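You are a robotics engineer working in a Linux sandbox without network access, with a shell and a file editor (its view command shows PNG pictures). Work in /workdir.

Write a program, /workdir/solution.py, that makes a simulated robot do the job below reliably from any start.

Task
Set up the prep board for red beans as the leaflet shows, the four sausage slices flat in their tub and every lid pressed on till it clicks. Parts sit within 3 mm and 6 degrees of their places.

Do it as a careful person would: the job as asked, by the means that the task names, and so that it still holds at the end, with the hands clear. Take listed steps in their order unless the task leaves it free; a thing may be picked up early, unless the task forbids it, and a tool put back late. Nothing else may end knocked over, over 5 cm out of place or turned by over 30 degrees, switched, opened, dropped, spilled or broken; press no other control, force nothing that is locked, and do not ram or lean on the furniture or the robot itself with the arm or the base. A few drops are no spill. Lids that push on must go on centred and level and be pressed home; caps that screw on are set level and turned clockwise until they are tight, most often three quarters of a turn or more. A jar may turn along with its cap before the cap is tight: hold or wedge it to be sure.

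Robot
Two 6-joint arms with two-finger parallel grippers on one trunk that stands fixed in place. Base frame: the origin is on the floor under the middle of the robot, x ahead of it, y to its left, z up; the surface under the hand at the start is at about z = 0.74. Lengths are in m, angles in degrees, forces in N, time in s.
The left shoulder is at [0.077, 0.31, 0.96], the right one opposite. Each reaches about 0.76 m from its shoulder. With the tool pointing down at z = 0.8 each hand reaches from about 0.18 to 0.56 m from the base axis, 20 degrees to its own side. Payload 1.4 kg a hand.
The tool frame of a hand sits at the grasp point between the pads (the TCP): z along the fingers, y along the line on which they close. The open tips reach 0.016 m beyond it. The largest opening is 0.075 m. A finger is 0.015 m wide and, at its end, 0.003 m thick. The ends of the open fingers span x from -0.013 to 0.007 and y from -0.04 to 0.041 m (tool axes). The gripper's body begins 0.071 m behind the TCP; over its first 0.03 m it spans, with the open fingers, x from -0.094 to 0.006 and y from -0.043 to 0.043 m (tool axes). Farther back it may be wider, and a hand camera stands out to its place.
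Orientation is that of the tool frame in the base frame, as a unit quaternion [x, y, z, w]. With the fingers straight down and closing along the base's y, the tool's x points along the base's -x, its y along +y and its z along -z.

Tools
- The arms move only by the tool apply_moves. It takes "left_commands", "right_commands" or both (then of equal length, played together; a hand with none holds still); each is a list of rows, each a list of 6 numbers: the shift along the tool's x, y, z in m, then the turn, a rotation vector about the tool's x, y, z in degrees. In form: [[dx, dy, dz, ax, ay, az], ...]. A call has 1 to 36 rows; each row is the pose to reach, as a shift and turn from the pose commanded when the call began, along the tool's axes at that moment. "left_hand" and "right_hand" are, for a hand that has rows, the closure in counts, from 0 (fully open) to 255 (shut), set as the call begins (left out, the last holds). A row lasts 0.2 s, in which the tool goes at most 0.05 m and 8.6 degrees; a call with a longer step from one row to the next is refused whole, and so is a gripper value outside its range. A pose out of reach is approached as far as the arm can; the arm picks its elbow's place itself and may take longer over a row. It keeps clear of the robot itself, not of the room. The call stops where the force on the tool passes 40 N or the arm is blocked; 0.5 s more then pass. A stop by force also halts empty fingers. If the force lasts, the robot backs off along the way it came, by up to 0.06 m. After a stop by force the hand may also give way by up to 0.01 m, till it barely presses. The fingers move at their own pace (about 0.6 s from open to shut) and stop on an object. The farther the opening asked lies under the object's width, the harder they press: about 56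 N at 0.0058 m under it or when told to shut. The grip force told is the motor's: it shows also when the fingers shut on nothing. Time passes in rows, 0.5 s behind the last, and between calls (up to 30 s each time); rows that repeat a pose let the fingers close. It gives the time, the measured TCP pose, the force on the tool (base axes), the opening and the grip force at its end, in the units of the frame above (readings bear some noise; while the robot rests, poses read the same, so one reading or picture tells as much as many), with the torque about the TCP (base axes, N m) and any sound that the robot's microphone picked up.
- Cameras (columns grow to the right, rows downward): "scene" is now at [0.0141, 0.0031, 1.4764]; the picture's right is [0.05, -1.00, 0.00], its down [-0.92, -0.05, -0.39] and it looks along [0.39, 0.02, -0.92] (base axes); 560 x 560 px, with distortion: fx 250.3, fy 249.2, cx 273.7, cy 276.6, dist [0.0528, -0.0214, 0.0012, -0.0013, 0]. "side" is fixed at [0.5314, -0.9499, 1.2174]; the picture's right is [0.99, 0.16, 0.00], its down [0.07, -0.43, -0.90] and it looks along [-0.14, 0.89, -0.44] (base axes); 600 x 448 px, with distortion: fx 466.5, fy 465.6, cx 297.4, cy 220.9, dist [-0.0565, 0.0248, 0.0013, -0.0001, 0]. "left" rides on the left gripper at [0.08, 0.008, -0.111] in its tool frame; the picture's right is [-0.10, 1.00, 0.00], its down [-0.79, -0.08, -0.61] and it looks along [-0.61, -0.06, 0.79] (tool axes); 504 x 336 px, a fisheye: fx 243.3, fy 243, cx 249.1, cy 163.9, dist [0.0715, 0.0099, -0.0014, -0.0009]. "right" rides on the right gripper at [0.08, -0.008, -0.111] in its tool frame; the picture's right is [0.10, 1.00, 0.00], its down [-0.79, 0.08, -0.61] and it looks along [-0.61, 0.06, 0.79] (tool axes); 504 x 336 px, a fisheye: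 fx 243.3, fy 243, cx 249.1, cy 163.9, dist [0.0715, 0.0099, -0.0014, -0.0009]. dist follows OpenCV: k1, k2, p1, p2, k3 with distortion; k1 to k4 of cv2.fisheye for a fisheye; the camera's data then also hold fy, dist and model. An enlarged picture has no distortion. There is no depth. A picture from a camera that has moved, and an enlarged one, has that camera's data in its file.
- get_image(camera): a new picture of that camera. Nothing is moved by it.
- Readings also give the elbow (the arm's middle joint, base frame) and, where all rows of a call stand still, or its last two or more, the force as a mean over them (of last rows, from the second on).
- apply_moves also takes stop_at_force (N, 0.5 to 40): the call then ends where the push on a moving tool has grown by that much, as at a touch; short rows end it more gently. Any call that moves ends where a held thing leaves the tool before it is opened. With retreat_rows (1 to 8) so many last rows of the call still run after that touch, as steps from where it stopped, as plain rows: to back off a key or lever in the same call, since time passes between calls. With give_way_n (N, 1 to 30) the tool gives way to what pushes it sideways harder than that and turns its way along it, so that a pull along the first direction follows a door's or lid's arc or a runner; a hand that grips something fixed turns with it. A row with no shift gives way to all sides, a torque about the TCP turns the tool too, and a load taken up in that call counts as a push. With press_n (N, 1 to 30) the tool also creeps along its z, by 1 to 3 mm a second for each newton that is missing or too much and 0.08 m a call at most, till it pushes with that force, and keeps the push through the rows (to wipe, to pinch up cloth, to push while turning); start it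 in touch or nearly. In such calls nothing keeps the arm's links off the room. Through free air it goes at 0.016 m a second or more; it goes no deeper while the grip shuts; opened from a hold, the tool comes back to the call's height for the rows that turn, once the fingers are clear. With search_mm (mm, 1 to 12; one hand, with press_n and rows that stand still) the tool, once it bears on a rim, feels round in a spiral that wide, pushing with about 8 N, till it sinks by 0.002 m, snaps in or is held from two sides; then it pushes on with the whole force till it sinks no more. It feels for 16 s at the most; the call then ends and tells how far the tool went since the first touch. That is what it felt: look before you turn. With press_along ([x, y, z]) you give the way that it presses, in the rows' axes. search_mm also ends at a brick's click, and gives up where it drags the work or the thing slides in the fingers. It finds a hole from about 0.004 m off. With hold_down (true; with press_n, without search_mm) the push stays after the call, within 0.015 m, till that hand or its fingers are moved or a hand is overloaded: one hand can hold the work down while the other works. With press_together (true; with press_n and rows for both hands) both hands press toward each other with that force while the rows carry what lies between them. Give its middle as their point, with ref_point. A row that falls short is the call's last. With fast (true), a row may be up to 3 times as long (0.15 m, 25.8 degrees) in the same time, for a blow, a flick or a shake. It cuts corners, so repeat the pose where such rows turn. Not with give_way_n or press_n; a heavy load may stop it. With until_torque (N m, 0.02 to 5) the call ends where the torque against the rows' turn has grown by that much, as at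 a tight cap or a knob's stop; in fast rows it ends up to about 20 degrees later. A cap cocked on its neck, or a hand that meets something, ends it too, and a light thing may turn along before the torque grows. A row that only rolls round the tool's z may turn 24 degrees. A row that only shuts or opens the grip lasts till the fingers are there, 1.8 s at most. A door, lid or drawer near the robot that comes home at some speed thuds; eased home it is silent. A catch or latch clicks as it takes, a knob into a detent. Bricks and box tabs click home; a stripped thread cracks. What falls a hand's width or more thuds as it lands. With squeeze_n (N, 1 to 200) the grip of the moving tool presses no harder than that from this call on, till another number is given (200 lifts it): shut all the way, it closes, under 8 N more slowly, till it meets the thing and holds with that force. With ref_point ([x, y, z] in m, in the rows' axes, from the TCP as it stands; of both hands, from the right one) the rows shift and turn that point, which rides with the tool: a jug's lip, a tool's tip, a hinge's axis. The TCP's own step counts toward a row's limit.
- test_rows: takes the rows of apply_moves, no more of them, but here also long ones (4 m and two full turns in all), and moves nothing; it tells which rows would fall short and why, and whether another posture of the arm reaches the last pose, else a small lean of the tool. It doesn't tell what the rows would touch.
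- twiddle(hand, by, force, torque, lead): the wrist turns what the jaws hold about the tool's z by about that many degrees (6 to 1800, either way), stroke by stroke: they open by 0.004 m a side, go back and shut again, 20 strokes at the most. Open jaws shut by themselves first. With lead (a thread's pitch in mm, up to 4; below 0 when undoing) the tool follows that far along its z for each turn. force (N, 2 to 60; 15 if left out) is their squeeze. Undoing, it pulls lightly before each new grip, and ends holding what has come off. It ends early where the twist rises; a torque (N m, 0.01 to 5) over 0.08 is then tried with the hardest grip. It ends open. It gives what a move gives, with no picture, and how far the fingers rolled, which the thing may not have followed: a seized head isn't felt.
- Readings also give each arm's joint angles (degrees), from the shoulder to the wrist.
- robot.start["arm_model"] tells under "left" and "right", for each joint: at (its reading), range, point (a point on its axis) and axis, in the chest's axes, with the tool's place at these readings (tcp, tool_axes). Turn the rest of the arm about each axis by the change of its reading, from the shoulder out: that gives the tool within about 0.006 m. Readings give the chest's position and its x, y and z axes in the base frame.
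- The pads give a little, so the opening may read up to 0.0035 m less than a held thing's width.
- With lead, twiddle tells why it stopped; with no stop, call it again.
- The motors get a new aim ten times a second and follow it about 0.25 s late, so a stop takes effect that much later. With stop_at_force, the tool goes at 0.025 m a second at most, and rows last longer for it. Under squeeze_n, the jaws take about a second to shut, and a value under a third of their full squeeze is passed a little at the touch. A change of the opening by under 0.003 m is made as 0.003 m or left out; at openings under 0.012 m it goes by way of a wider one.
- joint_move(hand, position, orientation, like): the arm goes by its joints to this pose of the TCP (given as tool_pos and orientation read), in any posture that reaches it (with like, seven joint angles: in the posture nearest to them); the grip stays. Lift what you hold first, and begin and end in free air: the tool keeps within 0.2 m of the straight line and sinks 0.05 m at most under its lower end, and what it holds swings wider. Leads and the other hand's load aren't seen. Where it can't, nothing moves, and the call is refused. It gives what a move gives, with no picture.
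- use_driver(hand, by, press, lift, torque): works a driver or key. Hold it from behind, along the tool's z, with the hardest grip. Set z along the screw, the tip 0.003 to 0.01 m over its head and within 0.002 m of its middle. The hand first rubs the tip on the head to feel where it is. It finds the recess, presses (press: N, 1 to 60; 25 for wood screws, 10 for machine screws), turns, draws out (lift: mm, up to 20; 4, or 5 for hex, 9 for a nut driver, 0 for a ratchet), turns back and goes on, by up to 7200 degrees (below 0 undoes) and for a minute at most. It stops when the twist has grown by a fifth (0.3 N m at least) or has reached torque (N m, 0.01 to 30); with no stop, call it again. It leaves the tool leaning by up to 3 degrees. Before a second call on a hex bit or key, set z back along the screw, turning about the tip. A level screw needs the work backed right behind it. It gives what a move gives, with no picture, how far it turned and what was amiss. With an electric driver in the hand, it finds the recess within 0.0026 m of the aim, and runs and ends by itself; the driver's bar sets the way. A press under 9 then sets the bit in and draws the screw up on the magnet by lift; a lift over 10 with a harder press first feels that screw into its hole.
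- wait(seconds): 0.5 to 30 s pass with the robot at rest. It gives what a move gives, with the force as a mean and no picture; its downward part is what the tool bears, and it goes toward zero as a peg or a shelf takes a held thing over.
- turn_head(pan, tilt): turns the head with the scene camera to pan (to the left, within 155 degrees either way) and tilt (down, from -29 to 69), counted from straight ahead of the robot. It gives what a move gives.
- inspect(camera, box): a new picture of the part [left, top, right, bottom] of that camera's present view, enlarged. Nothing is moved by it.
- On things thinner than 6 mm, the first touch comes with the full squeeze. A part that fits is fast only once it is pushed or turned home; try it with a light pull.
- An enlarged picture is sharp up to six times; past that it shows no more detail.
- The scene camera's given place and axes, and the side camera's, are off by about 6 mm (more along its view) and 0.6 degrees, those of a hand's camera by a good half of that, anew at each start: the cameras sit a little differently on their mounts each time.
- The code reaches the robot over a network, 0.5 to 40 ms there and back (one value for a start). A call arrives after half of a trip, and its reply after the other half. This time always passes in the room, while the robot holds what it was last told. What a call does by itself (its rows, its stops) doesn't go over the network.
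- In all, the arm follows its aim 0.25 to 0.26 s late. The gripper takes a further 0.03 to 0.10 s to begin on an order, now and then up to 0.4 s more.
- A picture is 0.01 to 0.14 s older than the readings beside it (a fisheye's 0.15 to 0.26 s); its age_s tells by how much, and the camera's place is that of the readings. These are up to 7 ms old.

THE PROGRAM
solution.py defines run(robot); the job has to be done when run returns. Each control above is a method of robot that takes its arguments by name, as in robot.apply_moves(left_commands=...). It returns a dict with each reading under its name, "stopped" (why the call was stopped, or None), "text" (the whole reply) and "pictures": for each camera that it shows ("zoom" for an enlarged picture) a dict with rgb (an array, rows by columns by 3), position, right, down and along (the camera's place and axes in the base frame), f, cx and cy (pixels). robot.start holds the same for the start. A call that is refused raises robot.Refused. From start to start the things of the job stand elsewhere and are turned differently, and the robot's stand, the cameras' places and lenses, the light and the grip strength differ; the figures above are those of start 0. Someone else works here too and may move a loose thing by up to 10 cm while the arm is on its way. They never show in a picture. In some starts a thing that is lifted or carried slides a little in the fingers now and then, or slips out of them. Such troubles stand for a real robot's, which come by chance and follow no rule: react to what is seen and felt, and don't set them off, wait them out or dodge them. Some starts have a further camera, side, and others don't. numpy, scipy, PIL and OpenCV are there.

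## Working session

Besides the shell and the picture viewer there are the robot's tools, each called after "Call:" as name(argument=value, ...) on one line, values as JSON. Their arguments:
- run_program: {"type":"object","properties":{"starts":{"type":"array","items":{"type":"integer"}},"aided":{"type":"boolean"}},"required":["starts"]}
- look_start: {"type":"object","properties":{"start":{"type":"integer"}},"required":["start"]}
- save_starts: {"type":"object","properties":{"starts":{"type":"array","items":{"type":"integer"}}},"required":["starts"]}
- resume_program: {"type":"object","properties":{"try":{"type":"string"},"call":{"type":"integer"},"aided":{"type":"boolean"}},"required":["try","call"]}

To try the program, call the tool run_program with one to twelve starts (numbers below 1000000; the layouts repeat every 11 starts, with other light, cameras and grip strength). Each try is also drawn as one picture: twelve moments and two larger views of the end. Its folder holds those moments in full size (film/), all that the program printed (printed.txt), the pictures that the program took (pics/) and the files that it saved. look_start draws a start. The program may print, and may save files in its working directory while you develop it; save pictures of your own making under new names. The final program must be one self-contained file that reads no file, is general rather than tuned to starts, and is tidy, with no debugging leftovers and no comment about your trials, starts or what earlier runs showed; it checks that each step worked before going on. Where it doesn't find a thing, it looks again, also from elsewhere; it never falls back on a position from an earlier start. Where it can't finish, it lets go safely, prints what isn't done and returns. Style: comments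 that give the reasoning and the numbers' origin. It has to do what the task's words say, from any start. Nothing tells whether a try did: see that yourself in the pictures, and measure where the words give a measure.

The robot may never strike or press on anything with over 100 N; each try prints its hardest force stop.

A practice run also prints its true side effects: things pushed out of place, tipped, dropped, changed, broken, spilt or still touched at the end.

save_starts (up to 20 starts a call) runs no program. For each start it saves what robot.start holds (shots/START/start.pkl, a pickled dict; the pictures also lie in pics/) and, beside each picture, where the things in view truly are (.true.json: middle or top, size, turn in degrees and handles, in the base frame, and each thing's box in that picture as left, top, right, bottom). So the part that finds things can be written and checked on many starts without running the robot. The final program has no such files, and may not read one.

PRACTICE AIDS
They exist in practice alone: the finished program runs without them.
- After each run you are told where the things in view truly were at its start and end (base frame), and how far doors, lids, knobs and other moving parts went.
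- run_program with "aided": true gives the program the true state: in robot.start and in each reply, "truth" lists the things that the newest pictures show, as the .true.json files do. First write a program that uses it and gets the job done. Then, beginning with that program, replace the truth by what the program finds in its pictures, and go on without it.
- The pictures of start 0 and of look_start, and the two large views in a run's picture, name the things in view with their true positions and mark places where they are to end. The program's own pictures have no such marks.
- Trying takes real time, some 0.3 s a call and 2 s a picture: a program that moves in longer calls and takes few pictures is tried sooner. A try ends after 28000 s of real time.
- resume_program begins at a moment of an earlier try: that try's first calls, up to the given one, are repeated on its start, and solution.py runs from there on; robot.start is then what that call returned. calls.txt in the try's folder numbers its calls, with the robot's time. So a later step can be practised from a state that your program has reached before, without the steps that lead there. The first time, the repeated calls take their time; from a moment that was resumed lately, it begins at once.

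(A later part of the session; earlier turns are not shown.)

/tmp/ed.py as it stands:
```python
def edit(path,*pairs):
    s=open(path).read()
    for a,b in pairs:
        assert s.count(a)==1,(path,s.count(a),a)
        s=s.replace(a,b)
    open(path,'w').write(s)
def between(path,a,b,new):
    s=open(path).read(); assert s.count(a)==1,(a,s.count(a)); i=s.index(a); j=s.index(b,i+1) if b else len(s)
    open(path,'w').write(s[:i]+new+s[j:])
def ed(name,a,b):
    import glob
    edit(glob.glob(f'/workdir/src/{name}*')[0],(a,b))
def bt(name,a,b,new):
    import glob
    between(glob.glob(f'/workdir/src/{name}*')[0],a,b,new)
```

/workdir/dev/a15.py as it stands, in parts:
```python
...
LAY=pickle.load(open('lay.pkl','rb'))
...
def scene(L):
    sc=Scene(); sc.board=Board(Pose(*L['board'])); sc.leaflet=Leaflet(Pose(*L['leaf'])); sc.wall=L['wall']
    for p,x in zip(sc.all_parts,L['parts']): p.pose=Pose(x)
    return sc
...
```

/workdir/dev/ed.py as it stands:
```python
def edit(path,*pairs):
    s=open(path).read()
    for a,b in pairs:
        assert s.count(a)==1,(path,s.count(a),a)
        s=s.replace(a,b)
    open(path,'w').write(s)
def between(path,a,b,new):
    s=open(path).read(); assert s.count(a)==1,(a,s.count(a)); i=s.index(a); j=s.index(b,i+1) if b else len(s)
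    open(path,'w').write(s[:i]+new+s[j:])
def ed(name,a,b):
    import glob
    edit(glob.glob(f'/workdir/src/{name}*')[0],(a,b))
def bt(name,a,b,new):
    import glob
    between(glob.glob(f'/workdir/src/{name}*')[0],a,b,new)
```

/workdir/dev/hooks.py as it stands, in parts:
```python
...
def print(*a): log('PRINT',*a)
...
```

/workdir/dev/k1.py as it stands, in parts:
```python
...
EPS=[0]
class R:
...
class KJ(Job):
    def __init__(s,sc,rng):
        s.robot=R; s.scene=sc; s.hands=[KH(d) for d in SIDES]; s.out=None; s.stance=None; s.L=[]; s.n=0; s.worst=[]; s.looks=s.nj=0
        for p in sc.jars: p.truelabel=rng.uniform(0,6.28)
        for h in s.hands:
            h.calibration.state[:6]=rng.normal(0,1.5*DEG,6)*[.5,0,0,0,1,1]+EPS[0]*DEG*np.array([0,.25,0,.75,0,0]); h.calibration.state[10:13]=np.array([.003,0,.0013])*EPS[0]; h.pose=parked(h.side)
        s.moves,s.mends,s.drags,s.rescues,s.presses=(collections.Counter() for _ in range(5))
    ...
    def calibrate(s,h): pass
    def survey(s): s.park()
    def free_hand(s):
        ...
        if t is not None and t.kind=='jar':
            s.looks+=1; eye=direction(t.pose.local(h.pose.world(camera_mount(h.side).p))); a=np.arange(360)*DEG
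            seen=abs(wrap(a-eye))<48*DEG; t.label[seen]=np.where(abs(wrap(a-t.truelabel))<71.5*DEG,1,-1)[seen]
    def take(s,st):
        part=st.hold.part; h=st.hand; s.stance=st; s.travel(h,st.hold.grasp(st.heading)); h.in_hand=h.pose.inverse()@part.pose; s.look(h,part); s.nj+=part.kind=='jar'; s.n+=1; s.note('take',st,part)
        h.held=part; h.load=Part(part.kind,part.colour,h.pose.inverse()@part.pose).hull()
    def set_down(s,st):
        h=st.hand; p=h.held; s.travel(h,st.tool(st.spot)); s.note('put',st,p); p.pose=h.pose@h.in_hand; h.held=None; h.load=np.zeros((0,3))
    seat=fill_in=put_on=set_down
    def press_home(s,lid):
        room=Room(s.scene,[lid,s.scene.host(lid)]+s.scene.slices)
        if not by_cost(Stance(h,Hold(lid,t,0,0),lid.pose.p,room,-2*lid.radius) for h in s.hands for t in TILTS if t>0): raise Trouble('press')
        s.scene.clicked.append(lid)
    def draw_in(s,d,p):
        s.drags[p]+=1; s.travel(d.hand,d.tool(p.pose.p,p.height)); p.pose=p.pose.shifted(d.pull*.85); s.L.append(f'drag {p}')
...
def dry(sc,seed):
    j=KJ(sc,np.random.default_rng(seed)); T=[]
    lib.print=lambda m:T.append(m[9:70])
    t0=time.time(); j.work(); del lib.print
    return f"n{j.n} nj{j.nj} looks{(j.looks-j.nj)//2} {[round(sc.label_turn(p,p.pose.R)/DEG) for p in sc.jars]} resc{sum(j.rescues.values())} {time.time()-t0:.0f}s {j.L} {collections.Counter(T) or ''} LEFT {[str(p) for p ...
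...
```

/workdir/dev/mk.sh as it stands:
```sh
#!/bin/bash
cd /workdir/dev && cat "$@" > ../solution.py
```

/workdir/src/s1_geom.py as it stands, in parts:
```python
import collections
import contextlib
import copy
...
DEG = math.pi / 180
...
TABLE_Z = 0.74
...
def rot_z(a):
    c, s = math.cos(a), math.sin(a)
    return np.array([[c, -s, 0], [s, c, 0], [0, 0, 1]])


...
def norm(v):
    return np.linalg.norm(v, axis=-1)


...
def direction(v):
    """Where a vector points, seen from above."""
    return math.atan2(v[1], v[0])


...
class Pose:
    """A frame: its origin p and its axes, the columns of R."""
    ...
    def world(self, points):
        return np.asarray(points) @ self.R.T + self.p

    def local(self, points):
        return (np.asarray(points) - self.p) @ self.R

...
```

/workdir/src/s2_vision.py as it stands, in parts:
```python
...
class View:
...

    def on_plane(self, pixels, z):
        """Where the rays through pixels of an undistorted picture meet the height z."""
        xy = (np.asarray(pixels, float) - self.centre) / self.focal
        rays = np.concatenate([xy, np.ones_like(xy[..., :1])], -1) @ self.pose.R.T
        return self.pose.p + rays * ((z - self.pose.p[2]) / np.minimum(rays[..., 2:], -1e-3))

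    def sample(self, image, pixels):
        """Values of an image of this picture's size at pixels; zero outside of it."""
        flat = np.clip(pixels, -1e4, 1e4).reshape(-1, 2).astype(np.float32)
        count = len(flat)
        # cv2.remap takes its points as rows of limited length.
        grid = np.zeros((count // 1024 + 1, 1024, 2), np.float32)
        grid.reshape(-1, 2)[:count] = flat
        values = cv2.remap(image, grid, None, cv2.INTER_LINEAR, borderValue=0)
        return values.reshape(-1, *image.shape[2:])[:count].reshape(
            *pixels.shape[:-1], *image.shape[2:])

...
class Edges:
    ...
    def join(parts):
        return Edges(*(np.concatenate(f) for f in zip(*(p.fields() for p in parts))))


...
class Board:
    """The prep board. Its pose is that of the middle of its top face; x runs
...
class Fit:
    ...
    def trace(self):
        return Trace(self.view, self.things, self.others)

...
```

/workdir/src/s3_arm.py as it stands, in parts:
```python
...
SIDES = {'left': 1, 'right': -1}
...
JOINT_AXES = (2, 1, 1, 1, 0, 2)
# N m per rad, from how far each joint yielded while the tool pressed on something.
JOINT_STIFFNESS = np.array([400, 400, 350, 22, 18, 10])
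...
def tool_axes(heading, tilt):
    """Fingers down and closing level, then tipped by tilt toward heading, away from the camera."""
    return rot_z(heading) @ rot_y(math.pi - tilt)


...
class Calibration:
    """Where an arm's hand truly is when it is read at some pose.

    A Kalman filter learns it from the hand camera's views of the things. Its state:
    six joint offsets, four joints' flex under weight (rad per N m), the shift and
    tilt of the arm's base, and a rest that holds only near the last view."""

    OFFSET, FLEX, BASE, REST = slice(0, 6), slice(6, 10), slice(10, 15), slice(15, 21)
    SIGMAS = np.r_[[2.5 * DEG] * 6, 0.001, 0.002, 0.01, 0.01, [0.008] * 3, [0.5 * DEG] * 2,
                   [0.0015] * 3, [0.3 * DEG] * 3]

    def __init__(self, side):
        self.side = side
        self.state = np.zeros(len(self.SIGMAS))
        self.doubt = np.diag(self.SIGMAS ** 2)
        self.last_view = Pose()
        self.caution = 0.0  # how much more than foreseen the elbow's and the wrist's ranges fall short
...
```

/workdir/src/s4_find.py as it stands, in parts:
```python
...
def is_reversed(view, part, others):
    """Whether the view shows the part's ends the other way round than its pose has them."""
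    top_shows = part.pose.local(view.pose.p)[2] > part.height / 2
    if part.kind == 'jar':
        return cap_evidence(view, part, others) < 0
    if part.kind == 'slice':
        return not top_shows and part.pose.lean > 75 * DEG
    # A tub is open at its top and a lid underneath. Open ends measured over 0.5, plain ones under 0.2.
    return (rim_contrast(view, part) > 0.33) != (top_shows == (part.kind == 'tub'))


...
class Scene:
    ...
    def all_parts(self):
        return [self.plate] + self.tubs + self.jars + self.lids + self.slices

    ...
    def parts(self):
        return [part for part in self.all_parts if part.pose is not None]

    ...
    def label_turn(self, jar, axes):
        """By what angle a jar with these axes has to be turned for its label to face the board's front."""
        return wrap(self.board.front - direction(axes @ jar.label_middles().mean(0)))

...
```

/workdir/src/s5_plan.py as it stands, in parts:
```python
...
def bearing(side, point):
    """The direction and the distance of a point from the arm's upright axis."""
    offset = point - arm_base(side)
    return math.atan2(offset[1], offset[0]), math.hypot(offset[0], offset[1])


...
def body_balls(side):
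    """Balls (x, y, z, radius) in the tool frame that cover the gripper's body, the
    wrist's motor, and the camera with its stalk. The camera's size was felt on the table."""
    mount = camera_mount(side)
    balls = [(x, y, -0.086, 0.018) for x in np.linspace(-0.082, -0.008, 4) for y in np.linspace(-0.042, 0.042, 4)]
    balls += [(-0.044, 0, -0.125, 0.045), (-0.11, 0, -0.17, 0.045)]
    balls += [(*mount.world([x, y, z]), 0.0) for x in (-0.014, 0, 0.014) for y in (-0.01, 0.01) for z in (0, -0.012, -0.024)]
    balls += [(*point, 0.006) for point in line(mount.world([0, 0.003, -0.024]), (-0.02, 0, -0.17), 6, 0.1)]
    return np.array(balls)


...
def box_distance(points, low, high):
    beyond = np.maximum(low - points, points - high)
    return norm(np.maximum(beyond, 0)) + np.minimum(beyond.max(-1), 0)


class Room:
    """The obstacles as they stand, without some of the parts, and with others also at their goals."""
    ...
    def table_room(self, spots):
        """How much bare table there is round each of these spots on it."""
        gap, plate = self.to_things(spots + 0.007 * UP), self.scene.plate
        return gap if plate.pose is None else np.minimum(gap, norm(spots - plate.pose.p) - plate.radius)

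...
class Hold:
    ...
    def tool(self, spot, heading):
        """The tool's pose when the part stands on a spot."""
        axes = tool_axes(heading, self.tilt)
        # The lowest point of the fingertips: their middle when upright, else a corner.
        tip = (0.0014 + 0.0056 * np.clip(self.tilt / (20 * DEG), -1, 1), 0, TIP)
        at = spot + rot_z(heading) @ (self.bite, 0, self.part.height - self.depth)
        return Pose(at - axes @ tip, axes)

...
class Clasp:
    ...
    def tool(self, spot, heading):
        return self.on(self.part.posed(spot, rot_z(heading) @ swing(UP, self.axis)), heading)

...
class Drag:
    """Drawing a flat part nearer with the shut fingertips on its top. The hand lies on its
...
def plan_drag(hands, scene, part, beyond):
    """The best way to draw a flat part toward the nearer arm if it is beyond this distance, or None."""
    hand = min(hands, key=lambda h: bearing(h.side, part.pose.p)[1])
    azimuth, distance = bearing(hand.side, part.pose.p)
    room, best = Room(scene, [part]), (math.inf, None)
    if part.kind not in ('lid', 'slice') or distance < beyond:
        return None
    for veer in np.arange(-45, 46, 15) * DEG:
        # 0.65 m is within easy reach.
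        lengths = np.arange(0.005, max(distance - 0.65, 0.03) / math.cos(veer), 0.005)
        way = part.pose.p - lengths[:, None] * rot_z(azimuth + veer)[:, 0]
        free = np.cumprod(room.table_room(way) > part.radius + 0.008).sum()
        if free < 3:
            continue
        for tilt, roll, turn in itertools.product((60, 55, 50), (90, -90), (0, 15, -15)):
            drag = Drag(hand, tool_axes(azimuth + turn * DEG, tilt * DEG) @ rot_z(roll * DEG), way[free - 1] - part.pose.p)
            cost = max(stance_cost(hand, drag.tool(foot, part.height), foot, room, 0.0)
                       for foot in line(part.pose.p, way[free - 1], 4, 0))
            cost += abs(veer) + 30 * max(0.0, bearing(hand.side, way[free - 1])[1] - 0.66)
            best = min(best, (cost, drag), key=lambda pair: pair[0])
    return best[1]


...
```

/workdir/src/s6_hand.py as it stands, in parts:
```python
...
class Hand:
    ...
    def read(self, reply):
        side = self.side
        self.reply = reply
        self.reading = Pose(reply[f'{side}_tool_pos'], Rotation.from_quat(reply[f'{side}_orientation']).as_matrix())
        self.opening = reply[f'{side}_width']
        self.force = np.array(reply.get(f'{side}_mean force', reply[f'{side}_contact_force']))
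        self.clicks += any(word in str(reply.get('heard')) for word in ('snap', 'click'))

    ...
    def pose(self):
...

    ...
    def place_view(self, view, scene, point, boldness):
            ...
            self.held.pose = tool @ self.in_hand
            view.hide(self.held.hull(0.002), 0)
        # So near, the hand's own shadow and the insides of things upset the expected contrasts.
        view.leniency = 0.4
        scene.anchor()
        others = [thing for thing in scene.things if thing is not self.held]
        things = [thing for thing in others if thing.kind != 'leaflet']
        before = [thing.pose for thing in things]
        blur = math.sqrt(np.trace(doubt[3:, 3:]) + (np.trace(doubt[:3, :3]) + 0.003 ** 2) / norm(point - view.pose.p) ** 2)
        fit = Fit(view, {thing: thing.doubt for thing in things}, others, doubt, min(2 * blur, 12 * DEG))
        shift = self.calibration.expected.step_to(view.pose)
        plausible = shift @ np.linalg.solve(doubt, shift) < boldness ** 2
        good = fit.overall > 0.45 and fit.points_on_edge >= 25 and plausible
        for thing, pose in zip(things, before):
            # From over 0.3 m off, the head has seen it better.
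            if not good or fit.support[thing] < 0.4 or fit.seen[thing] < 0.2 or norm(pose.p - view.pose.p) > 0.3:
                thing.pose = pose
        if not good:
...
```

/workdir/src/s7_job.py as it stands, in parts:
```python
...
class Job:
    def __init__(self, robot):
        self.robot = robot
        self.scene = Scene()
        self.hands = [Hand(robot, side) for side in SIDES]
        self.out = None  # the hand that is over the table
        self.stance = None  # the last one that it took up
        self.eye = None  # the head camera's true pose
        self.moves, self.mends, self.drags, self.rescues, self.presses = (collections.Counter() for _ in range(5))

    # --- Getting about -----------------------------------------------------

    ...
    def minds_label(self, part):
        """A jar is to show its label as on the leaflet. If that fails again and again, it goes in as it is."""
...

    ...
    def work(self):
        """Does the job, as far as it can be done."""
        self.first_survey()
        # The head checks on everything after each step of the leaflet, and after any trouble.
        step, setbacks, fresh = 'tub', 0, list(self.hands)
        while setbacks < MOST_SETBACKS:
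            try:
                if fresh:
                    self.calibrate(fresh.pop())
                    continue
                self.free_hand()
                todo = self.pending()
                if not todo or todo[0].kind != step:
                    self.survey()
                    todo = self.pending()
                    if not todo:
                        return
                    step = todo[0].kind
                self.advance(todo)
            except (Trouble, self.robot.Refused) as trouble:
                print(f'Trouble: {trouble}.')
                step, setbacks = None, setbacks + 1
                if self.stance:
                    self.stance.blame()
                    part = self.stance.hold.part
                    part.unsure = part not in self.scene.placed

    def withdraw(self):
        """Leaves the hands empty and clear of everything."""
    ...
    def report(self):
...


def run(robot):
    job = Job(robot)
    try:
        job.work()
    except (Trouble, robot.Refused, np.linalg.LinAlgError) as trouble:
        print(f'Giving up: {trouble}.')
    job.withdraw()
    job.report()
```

```bash
cd /workdir/dev; cat a15.py; python3 -c "
from a15 import *
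for i,L in enumerate(LAY):
    sc=scene(L); b=sc.board.pose
    print(i,'board',b.p[:2].round(2),round(direction(b.R[:,0])/DEG),'leaf',sc.leaflet.pose.p[:2].round(2),round(direction(sc.leaflet.pose.R[:,0])/DEG),'wall',round(sc.wall,2),'plate',sc.plate.pose.p[:2].round(2))
    P=np.array([p.pose.p[:2] for p in sc.parts]); r=np.array([p.radius for p in sc.parts]); D=norm(P[:,None]-P)-r[:,None]-r+np.eye(len(P))
    D=D[1:,1:]; print('   min gap',np.sort(D.min(1))[::2][:3].round(3),'max reach',np.sort([min(bearing(s,p.pose.p)[1] for s in SIDES) for p in sc.tubs+sc.jars])[-2:].round(2),np.sort([min(bearing(s,p.pose.p)[1] for s in SIDES) for p in sc.lids+sc.slices])[-2:].round(2))
"
```

```text
from lib import *
LAY=pickle.load(open('lay.pkl','rb'))
class H:
    def __init__(s,side): s.side=side; s.calibration=Calibration(side)
HS=[H(s) for s in SIDES]
def scene(L):
    sc=Scene(); sc.board=Board(Pose(*L['board'])); sc.leaflet=Leaflet(Pose(*L['leaf'])); sc.wall=L['wall']
    for p,x in zip(sc.all_parts,L['parts']): p.pose=Pose(x)
    return sc
def best(part,foot,room,op):
    o=[(c+ho.cost,h.side[0],round(ho.tilt/DEG),round(ho.bite*1e3),round(wrap(hd-bearing(h.side,foot)[0])/DEG)) for h in HS for ho in holds(part) for c,hd in [best_stance(h,ho,foot,room,op)]]
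    return min(o)
if __name__=='__main__':
  for s,L in enumerate(LAY):
    t0=time.time(); sc=scene(L); out=[]
    for p in sc.all_parts[1:]:
        r=min(bearing(h,p.pose.p)[1] for h in SIDES)
        if r<.55: continue
        b=best(p,p.pose.p,Room(sc,[p]),approach_opening(p))
        if b[0]>2.5: out.append(f'{p} r={r:.3f} now={b[0]:.1f},{b[1:]} bare={best(p,p.pose.p,Room(sc,sc.parts),approach_opening(p))[0]:.1f}')
    print(s,round(time.time()-t0),*out,sep='\n   ')
0 board [0.5  0.13] -91 leaf [0.71 0.06] 0 wall 0.67 plate [ 0.47 -0.2 ]
   min gap [0.039 0.06  0.063] max reach [0.63 0.63] [0.57 0.64]
1 board [0.56 0.13] -90 leaf [0.74 0.11] 0 wall 0.72 plate [ 0.52 -0.14]
   min gap [0.031 0.033 0.043] max reach [0.62 0.67] [0.64 0.73]
2 board [ 0.44 -0.01] -175 leaf [ 0.73 -0.04] 0 wall 0.58 plate [ 0.49 -0.29]
   min gap [0.038 0.079 0.085] max reach [0.66 0.71] [0.64 0.7 ]
3 board [ 0.45 -0.  ] 6 leaf [ 0.77 -0.  ] 1 wall 0.62 plate [ 0.53 -0.23]
   min gap [0.043 0.058 0.06 ] max reach [0.64 0.65] [0.67 0.69]
4 board [0.45 0.01] -6 leaf [ 0.72 -0.02] -3 wall 0.58 plate [ 0.5  -0.23]
   min gap [0.039 0.045 0.055] max reach [0.59 0.67] [0.61 0.69]
5 board [0.46 0.03] 37 leaf [ 0.73 -0.03] 0 wall 0.59 plate [ 0.49 -0.29]
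   min gap [0.037 0.039 0.052] max reach [0.62 0.7 ] [0.6  0.64]
6 board [ 0.52 -0.12] -89 leaf [ 0.72 -0.16] 0 wall 0.47 plate [ 0.48 -0.4 ]
   min gap [0.029 0.041 0.062] max reach [0.65 0.67] [0.58 0.6 ]
7 board [0.42 0.05] -173 leaf [ 0.71 -0.04] 0 wall 0.57 plate [ 0.46 -0.29]
   min gap [0.041 0.049 0.055] max reach [0.57 0.62] [0.57 0.68]
8 board [0.43 0.09] 174 leaf [0.75 0.11] 0 wall 0.72 plate [ 0.54 -0.13]
   min gap [0.033 0.057 0.059] max reach [0.64 0.72] [0.66 0.67]
9 board [ 0.52 -0.13] -95 leaf [ 0.71 -0.14] -5 wall 0.49 plate [ 0.48 -0.39]
   min gap [0.04  0.041 0.044] max reach [0.57 0.62] [0.7  0.74]
10 board [0.51 0.09] -88 leaf [0.73 0.06] 0 wall 0.69 plate [ 0.5 -0.2]
   min gap [0.042 0.054 0.061] max reach [0.66 0.71] [0.63 0.67]
```

```bash
cd /workdir/dev; python3 -c "
from a15 import *
A=collections.defaultdict(list)
for L in LAY:
    sc=scene(L); y0=sc.leaflet.pose.p[1]
    for p in sc.parts[1:]:
        A[p.kind].append((p.pose.p[0],p.pose.p[1]-y0,sc.wall-p.pose.p[1],box_distance(sc.board.pose.local(p.pose.p+[0,0,.01]),np.r_[-Board.HALF,-.1],np.r_[Board.HALF,0])-p.radius, box_distance(sc.leaflet.pose.local(p.pose.p),np.array([0,-.213,-1]),np.array([.3,.213,1]))-p.radius))
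for k,v in A.items(): print(k,np.min(v,0).round(3),np.max(v,0).round(3))
"
cat > k2.py <<'E'
# dry runs on made-up layouts of the same kind
from k1 import *
def made_up(seed):
    g=np.random.default_rng(seed); sc=scene(LAY[seed%11]); y0=sc.leaflet.pose.p[1]
    if seed%3==0:
        for _ in range(200):
            b=Pose(sc.board.pose.p+np.r_[g.normal(0,.02,2),0],rot_z(g.uniform(0,6.3)))
            C=b.world(np.array([(sx*.165,sy*.082,0) for sx in(-1,0,1) for sy in(-1,1)]))
            if C[:,0].max()<sc.leaflet.pose.p[0]-.06 and C[:,0].min()>.25 and box_distance(b.local(sc.plate.pose.p+[0,0,.01]),np.r_[-Board.HALF,-.1],np.r_[Board.HALF,0])>.1: sc.board.pose=b; break
    P=sc.all_parts[1:]
    for p in P: p.pose=None
    for p in P:
        while True:
            tall=p.kind in('tub','jar')
            q=np.array([g.uniform(.27,.79),y0+(g.uniform(-.1,.52) if tall else g.uniform(-.55,.1)),TABLE_Z])
            room=Room(sc); r=min(bearing(s,q)[1] for s in SIDES)
            if room.table_room(q[None])[0]>p.radius+.028 and r<(.725 if tall else .75): break
        p.pose=Pose(q)
    return sc
if __name__=='__main__':
    for seed in range(int(sys.argv[1]),int(sys.argv[2])):
        EPS[0]=[-3,0,3,1.5][seed%4]
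        print(seed,EPS[0],dry(made_up(seed),seed),flush=True)
E
sed -i 's/def survey(s): s.park()/def survey(s,least=0): s.park()/' k1.py
(OMP_NUM_THREADS=1 OPENBLAS_NUM_THREADS=1 timeout 560 python3 k2.py 0 30 > k2a.out 2>&1 & OMP_NUM_THREADS=1 OPENBLAS_NUM_THREADS=1 timeout 560 python3 k2.py 30 60 > k2b.out 2>&1; wait); cat k2a.out k2b.out | sed -E 's/\[[-0-9, ]*\] resc/r/; s/.drag [a-z ]*.,? ?//g; s/sausage //g' | cut -c1-260
```

```text
tub [ 0.344 -0.105  0.135  0.029  0.032] [0.765 0.493 0.719 0.31  0.4  ]
jar [ 0.292 -0.062  0.098  0.022  0.033] [0.765 0.516 0.678 0.424 0.442]
lid [ 0.277 -0.515  0.707  0.029  0.029] [ 0.787 -0.079  1.136  0.418  0.401]
slice [ 0.256 -0.52   0.484  0.025  0.033] [0.75  0.139 1.133 0.44  0.443]
0 -3 n71 nj55 looks9 r0 101s [] Counter({' of the brown jar is askew.': 13, ' of the yellow jar is askew.': 12}) LEFT []
1 0 n17 nj4 looks9 r0 43s []  LEFT []
2 3 n18 nj5 looks7 r0 29s []  LEFT []
3 1.5 n17 nj5 looks7 r0 23s []  LEFT []
4 -3 n41 nj29 looks9 r0 51s [] Counter({' of the brown jar is askew.': 12}) LEFT []
5 0 n20 nj6 looks5 r0 43s []  LEFT []
6 3 n21 nj8 looks4 r0 66s []  LEFT []
7 1.5 n43 nj31 looks7 r0 132s [] Counter({' of the brown jar is askew.': 13}) LEFT []
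30 3 n22 nj5 looks8 r0 41s []  LEFT []
31 1.5 n22 nj8 looks7 r0 51s []  LEFT []
32 -3 n45 nj32 looks6 r0 137s [] Counter({' of the brown jar is askew.': 13, ' of the yellow jar is askew.': 1}) LEFT []
33 0 n22 nj6 looks6 r0 61s []  LEFT []
34 3 n20 nj7 looks6 r0 51s []  LEFT []
35 1.5 n17 nj4 looks7 r0 35s []  LEFT []
36 -3 n17 nj4 looks6 r0 68s []  LEFT []
37 0 n16 nj4 looks6 r0 33s []  LEFT []
38 3 n23 nj8 looks5 r0 59s [] Counter({' of the black jar is askew.': 1}) LEFT []
```

```bash
cd /workdir/dev; python3 - <<'E'
from ed import *
edit('k1.py',("    seat=fill_in=put_on=set_down\n","""    fill_in=put_on=set_down
    def seat(s,st):
        h=st.hand
        if s.minds_label(h.held): st.heading+=s.scene.label_turn(h.held,st.tool(st.spot).R@h.in_hand.R)
        s.set_down(st)
"""))
E
export OMP_NUM_THREADS=1 OPENBLAS_NUM_THREADS=1
nohup python3 k2.py 0 30 > k2a.out 2>&1 &
nohup python3 k2.py 30 60 > k2b.out 2>&1 &
cat > tidy.py <<'E'
import ast,re,collections,glob
s=''.join(open(f).read() for f in sorted(glob.glob('/workdir/src/s*.py'))); t=ast.parse(s)
words=collections.Counter(n.id if isinstance(n,ast.Name) else n.attr for n in ast.walk(t) if isinstance(n,(ast.Name,ast.Attribute)) and isinstance(n.ctx,ast.Load))
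for n in ast.walk(t):
    if isinstance(n,(ast.FunctionDef,ast.ClassDef)) and not words[n.name] and not n.name.startswith('__'): print('unused def',n.name)
    if isinstance(n,ast.Name) and isinstance(n.ctx,ast.Store) and not words[n.id] and n.id!='_': print('unused name',n.id,n.lineno)
    if isinstance(n,ast.Attribute) and isinstance(n.ctx,ast.Store) and not words[n.attr]: print('unused attr',n.attr,n.lineno)
    if isinstance(n,(ast.Import,ast.ImportFrom)):
        for a in n.names:
            if not words[a.name]: print('unused import',a.name)
    if isinstance(n,ast.FunctionDef):
        used={m.id for m in ast.walk(n) if isinstance(m,ast.Name) and isinstance(m.ctx,ast.Load)}
        for a in n.args.args:
            if a.arg not in used and a.arg!='self': print('unused arg',n.name,a.arg)
        for m in ast.walk(n):
            if isinstance(m,ast.Name) and isinstance(m.ctx,ast.Store) and m.id not in used and m.id!='_': print('unused local',n.name,m.id)
for i,l in enumerate(s.split('\n'),1):
    if len(l)>120 or l.rstrip()!=l: print('long',i,len(l),l.strip()[:70])
print(re.findall(r'[^\n]*(?:open\(|pickle|truth|trial|\bruns?\b|\bstarts? \d)[^\n]*',s))
E
python3 tidy.py
```

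```text
unused import numpy
unused def run
unused def on_plane
unused arg edges eye
unused arg crossing grow
long 1365 125 balls += [(*mount.world([x, y, z]), 0.0) for x in (-0.014, 0, 0.014) f
long 1802 123 drag = Drag(hand, tool_axes(azimuth + turn * DEG, tilt * DEG) @ rot_z(
long 2101 123 blur = math.sqrt(np.trace(doubt[3:, 3:]) + (np.trace(doubt[:3, :3]) + 
['    """The prep board. Its pose is that of the middle of its top face; x runs', 'def run(robot):']
```

```bash
cd /workdir; rm -rf src_bak6; cp -r src src_bak6; cd dev; python3 - <<'E'
from ed import *
ed('s1','import collections\n','''"""Sets up the prep board for red beans in the leaflet's order: the tubs into their
recesses, the sausage slices into the red tub, the lids on, then the jars.

The head camera maps the table by fitting the things' known outlines to its pictures.
The arms are some millimetres and degrees from where they are read, so each hand finds
its own pose by fitting the same outlines to its own camera's pictures, and looks again
just before it takes or leaves anything. One move is planned at a time, from the table as
it was last seen, so that a part that has been moved or dropped is simply taken up anew.

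Lengths are in m, angles in rad, forces in N, and poses in the base frame unless stated.
"""

import collections
''')
bt('s2','    def on_plane(','    def sample(','')
ed('s5','''    wrist's motor, and the camera with its stalk. The camera's size was felt on the table."""''','''    wrist's motor, and the camera, whose housing measures 28 x 20 x 24 mm, with its stalk."""''')
ed('s5','''    balls += [(*mount.world([x, y, z]), 0.0) for x in (-0.014, 0, 0.014) for y in (-0.01, 0.01) for z in (0, -0.012, -0.024)]
''','''    balls += [(*mount.world(point), 0.0)
              for point in itertools.product((-0.014, 0, 0.014), (-0.01, 0.01), (0, -0.012, -0.024))]
''')
ed('s5','''            drag = Drag(hand, tool_axes(azimuth + turn * DEG, tilt * DEG) @ rot_z(roll * DEG), way[free - 1] - part.pose.p)
''','''            axes = tool_axes(azimuth + turn * DEG, tilt * DEG) @ rot_z(roll * DEG)
            drag = Drag(hand, axes, way[free - 1] - part.pose.p)
''')
ed('s6','''        blur = math.sqrt(np.trace(doubt[3:, 3:]) + (np.trace(doubt[:3, :3]) + 0.003 ** 2) / norm(point - view.pose.p) ** 2)
''','''        # The angle by which the outlines may be off, for the camera's doubt and 3 mm of the things'.
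        shift_doubt = np.trace(doubt[:3, :3]) + 0.003 ** 2
        blur = math.sqrt(np.trace(doubt[3:, 3:]) + shift_doubt / norm(point - view.pose.p) ** 2)
''')
ed('s3','''# N m per rad, from how far each joint yielded while the tool pressed on something.''','''# N m per rad: a joint's torque over what its reading yields while the tool presses on something.''')
ed('s3','''    SIGMAS = np.r_[''','''    # Offsets of 2.5 degrees a joint add up to the 2 to 6 degrees by which the hand is said to be off.
    SIGMAS = np.r_[''')
ed('s4','''Open ends measured over 0.5, plain ones under 0.2.''','''An open end's contrast is over 0.5, a plain one's under 0.2.''')
E
grep -n "A tub is open" ../src/s4*; python3 tidy.py; cat k2a.out k2b.out | wc -l
```

```text
264:    # A tub is open at its top and a lid underneath. An open end's contrast is over 0.5, a plain one's under 0.2.
unused import numpy
unused def run
unused arg edges eye
unused arg crossing grow
['    """The prep board. Its pose is that of the middle of its top face; x runs', 'def run(robot):']
0
```

```bash
cd /workdir/dev; python3 - <<'E'
from ed import *
ed('s7','''        self.eye = None  # the head camera's true pose
''','''        self.eye = None  # the head camera's true pose
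        # A fit to a picture that shows nothing of its things fails with a ValueError.
        self.troubles = (Trouble, robot.Refused, ValueError)
''')
ed('s7','''            except (Trouble, self.robot.Refused) as trouble:
                print(f'Trouble: {trouble}.')
                step,''','''            except self.troubles as trouble:
                print(f'Trouble: {trouble}.')
                step,''')
ed('s7','''            except (Trouble, self.robot.Refused) as trouble:
                print(f'Trouble: {trouble}.')

''','''            except self.troubles as trouble:
                print(f'Trouble: {trouble}.')

''')
ed('s7','''    except (Trouble, robot.Refused, np.linalg.LinAlgError) as trouble:
        print(f'Giving up: {trouble}.')
    job.withdraw()
    job.report()''','''    except job.troubles as trouble:
        print(f'Giving up: {trouble}.')
    finally:
        job.withdraw()
        job.report()''')
edit('k1.py',("s.robot=R; ","s.robot=R; s.troubles=(Trouble,); "))
E
tail -c 200 ../src/s7*; sleep 420; cat k2a.out k2b.out | sed -E 's/\[[-0-9, ]*\] resc/r/; s/.drag [a-z ]*.,? ?//g; s/sausage //g' | cut -c1-260
```

```text
def run(robot):
    job = Job(robot)
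    try:
        job.work()
    except job.troubles as trouble:
        print(f'Giving up: {trouble}.')
    finally:
        job.withdraw()
        job.report()
0 -3 n21 nj5 looks9 r0 41s []  LEFT []
1 0 n17 nj4 looks9 r0 53s []  LEFT []
2 3 n18 nj5 looks7 r0 43s []  LEFT []
3 1.5 n17 nj5 looks7 r0 35s []  LEFT []
4 -3 n17 nj5 looks9 r0 40s []  LEFT []
5 0 n20 nj6 looks5 r0 52s []  LEFT []
6 3 n21 nj8 looks4 r0 74s []  LEFT []
7 1.5 n17 nj5 looks7 r0 90s []  LEFT []
30 3 n22 nj5 looks8 r0 48s []  LEFT []
31 1.5 n22 nj8 looks7 r0 62s []  LEFT []
32 -3 n17 nj4 looks6 r0 86s []  LEFT []
33 0 n22 nj6 looks6 r0 75s []  LEFT []
34 3 n20 nj7 looks6 r0 57s []  LEFT []
35 1.5 n17 nj4 looks7 r0 40s []  LEFT []
36 -3 n17 nj4 looks6 r0 71s []  LEFT []
```

```bash
cd /workdir/dev; ./mk.sh ../src/s*.py; python3 -c "import ast;ast.parse(open('/workdir/solution.py').read())"; wc -l ../solution.py; pgrep -fa k2.py; cat k2a.out k2b.out | wc -l; cat k2a.out k2b.out | grep -v "\]  LEFT \[\]" | sed -E 's/\[[-0-9, ]*\] resc/r/; s/.drag [a-z ]*.,? ?//g; s/sausage //g' | cut -c1-330
```

```text
2659 ../solution.py
26
```

```bash
cd /workdir/dev; for i in $(seq 56); do pgrep -f k2.py >/dev/null || break; sleep 10; done; cat k2a.out k2b.out | wc -l; cat k2a.out k2b.out | grep -v "\]  LEFT \[\]" | sed -E 's/\[[-0-9, ]*\] resc/r/; s/.drag [a-z ]*.,? ?//g; s/sausage //g' | cut -c1-330; echo; cat k2a.out k2b.out | grep -oE "(take|put) [a-z ]* c[0-9.]+ t[0-9]+" | tr '\n' ';'
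```

```text
46
```

```bash
pkill -f k2.py; cd /workdir; cat src/s*.py | cmp - solution.py && md5sum solution.py
```

```text
3c578a4f5e145ab669cbf1850a8e42bb  solution.py
```

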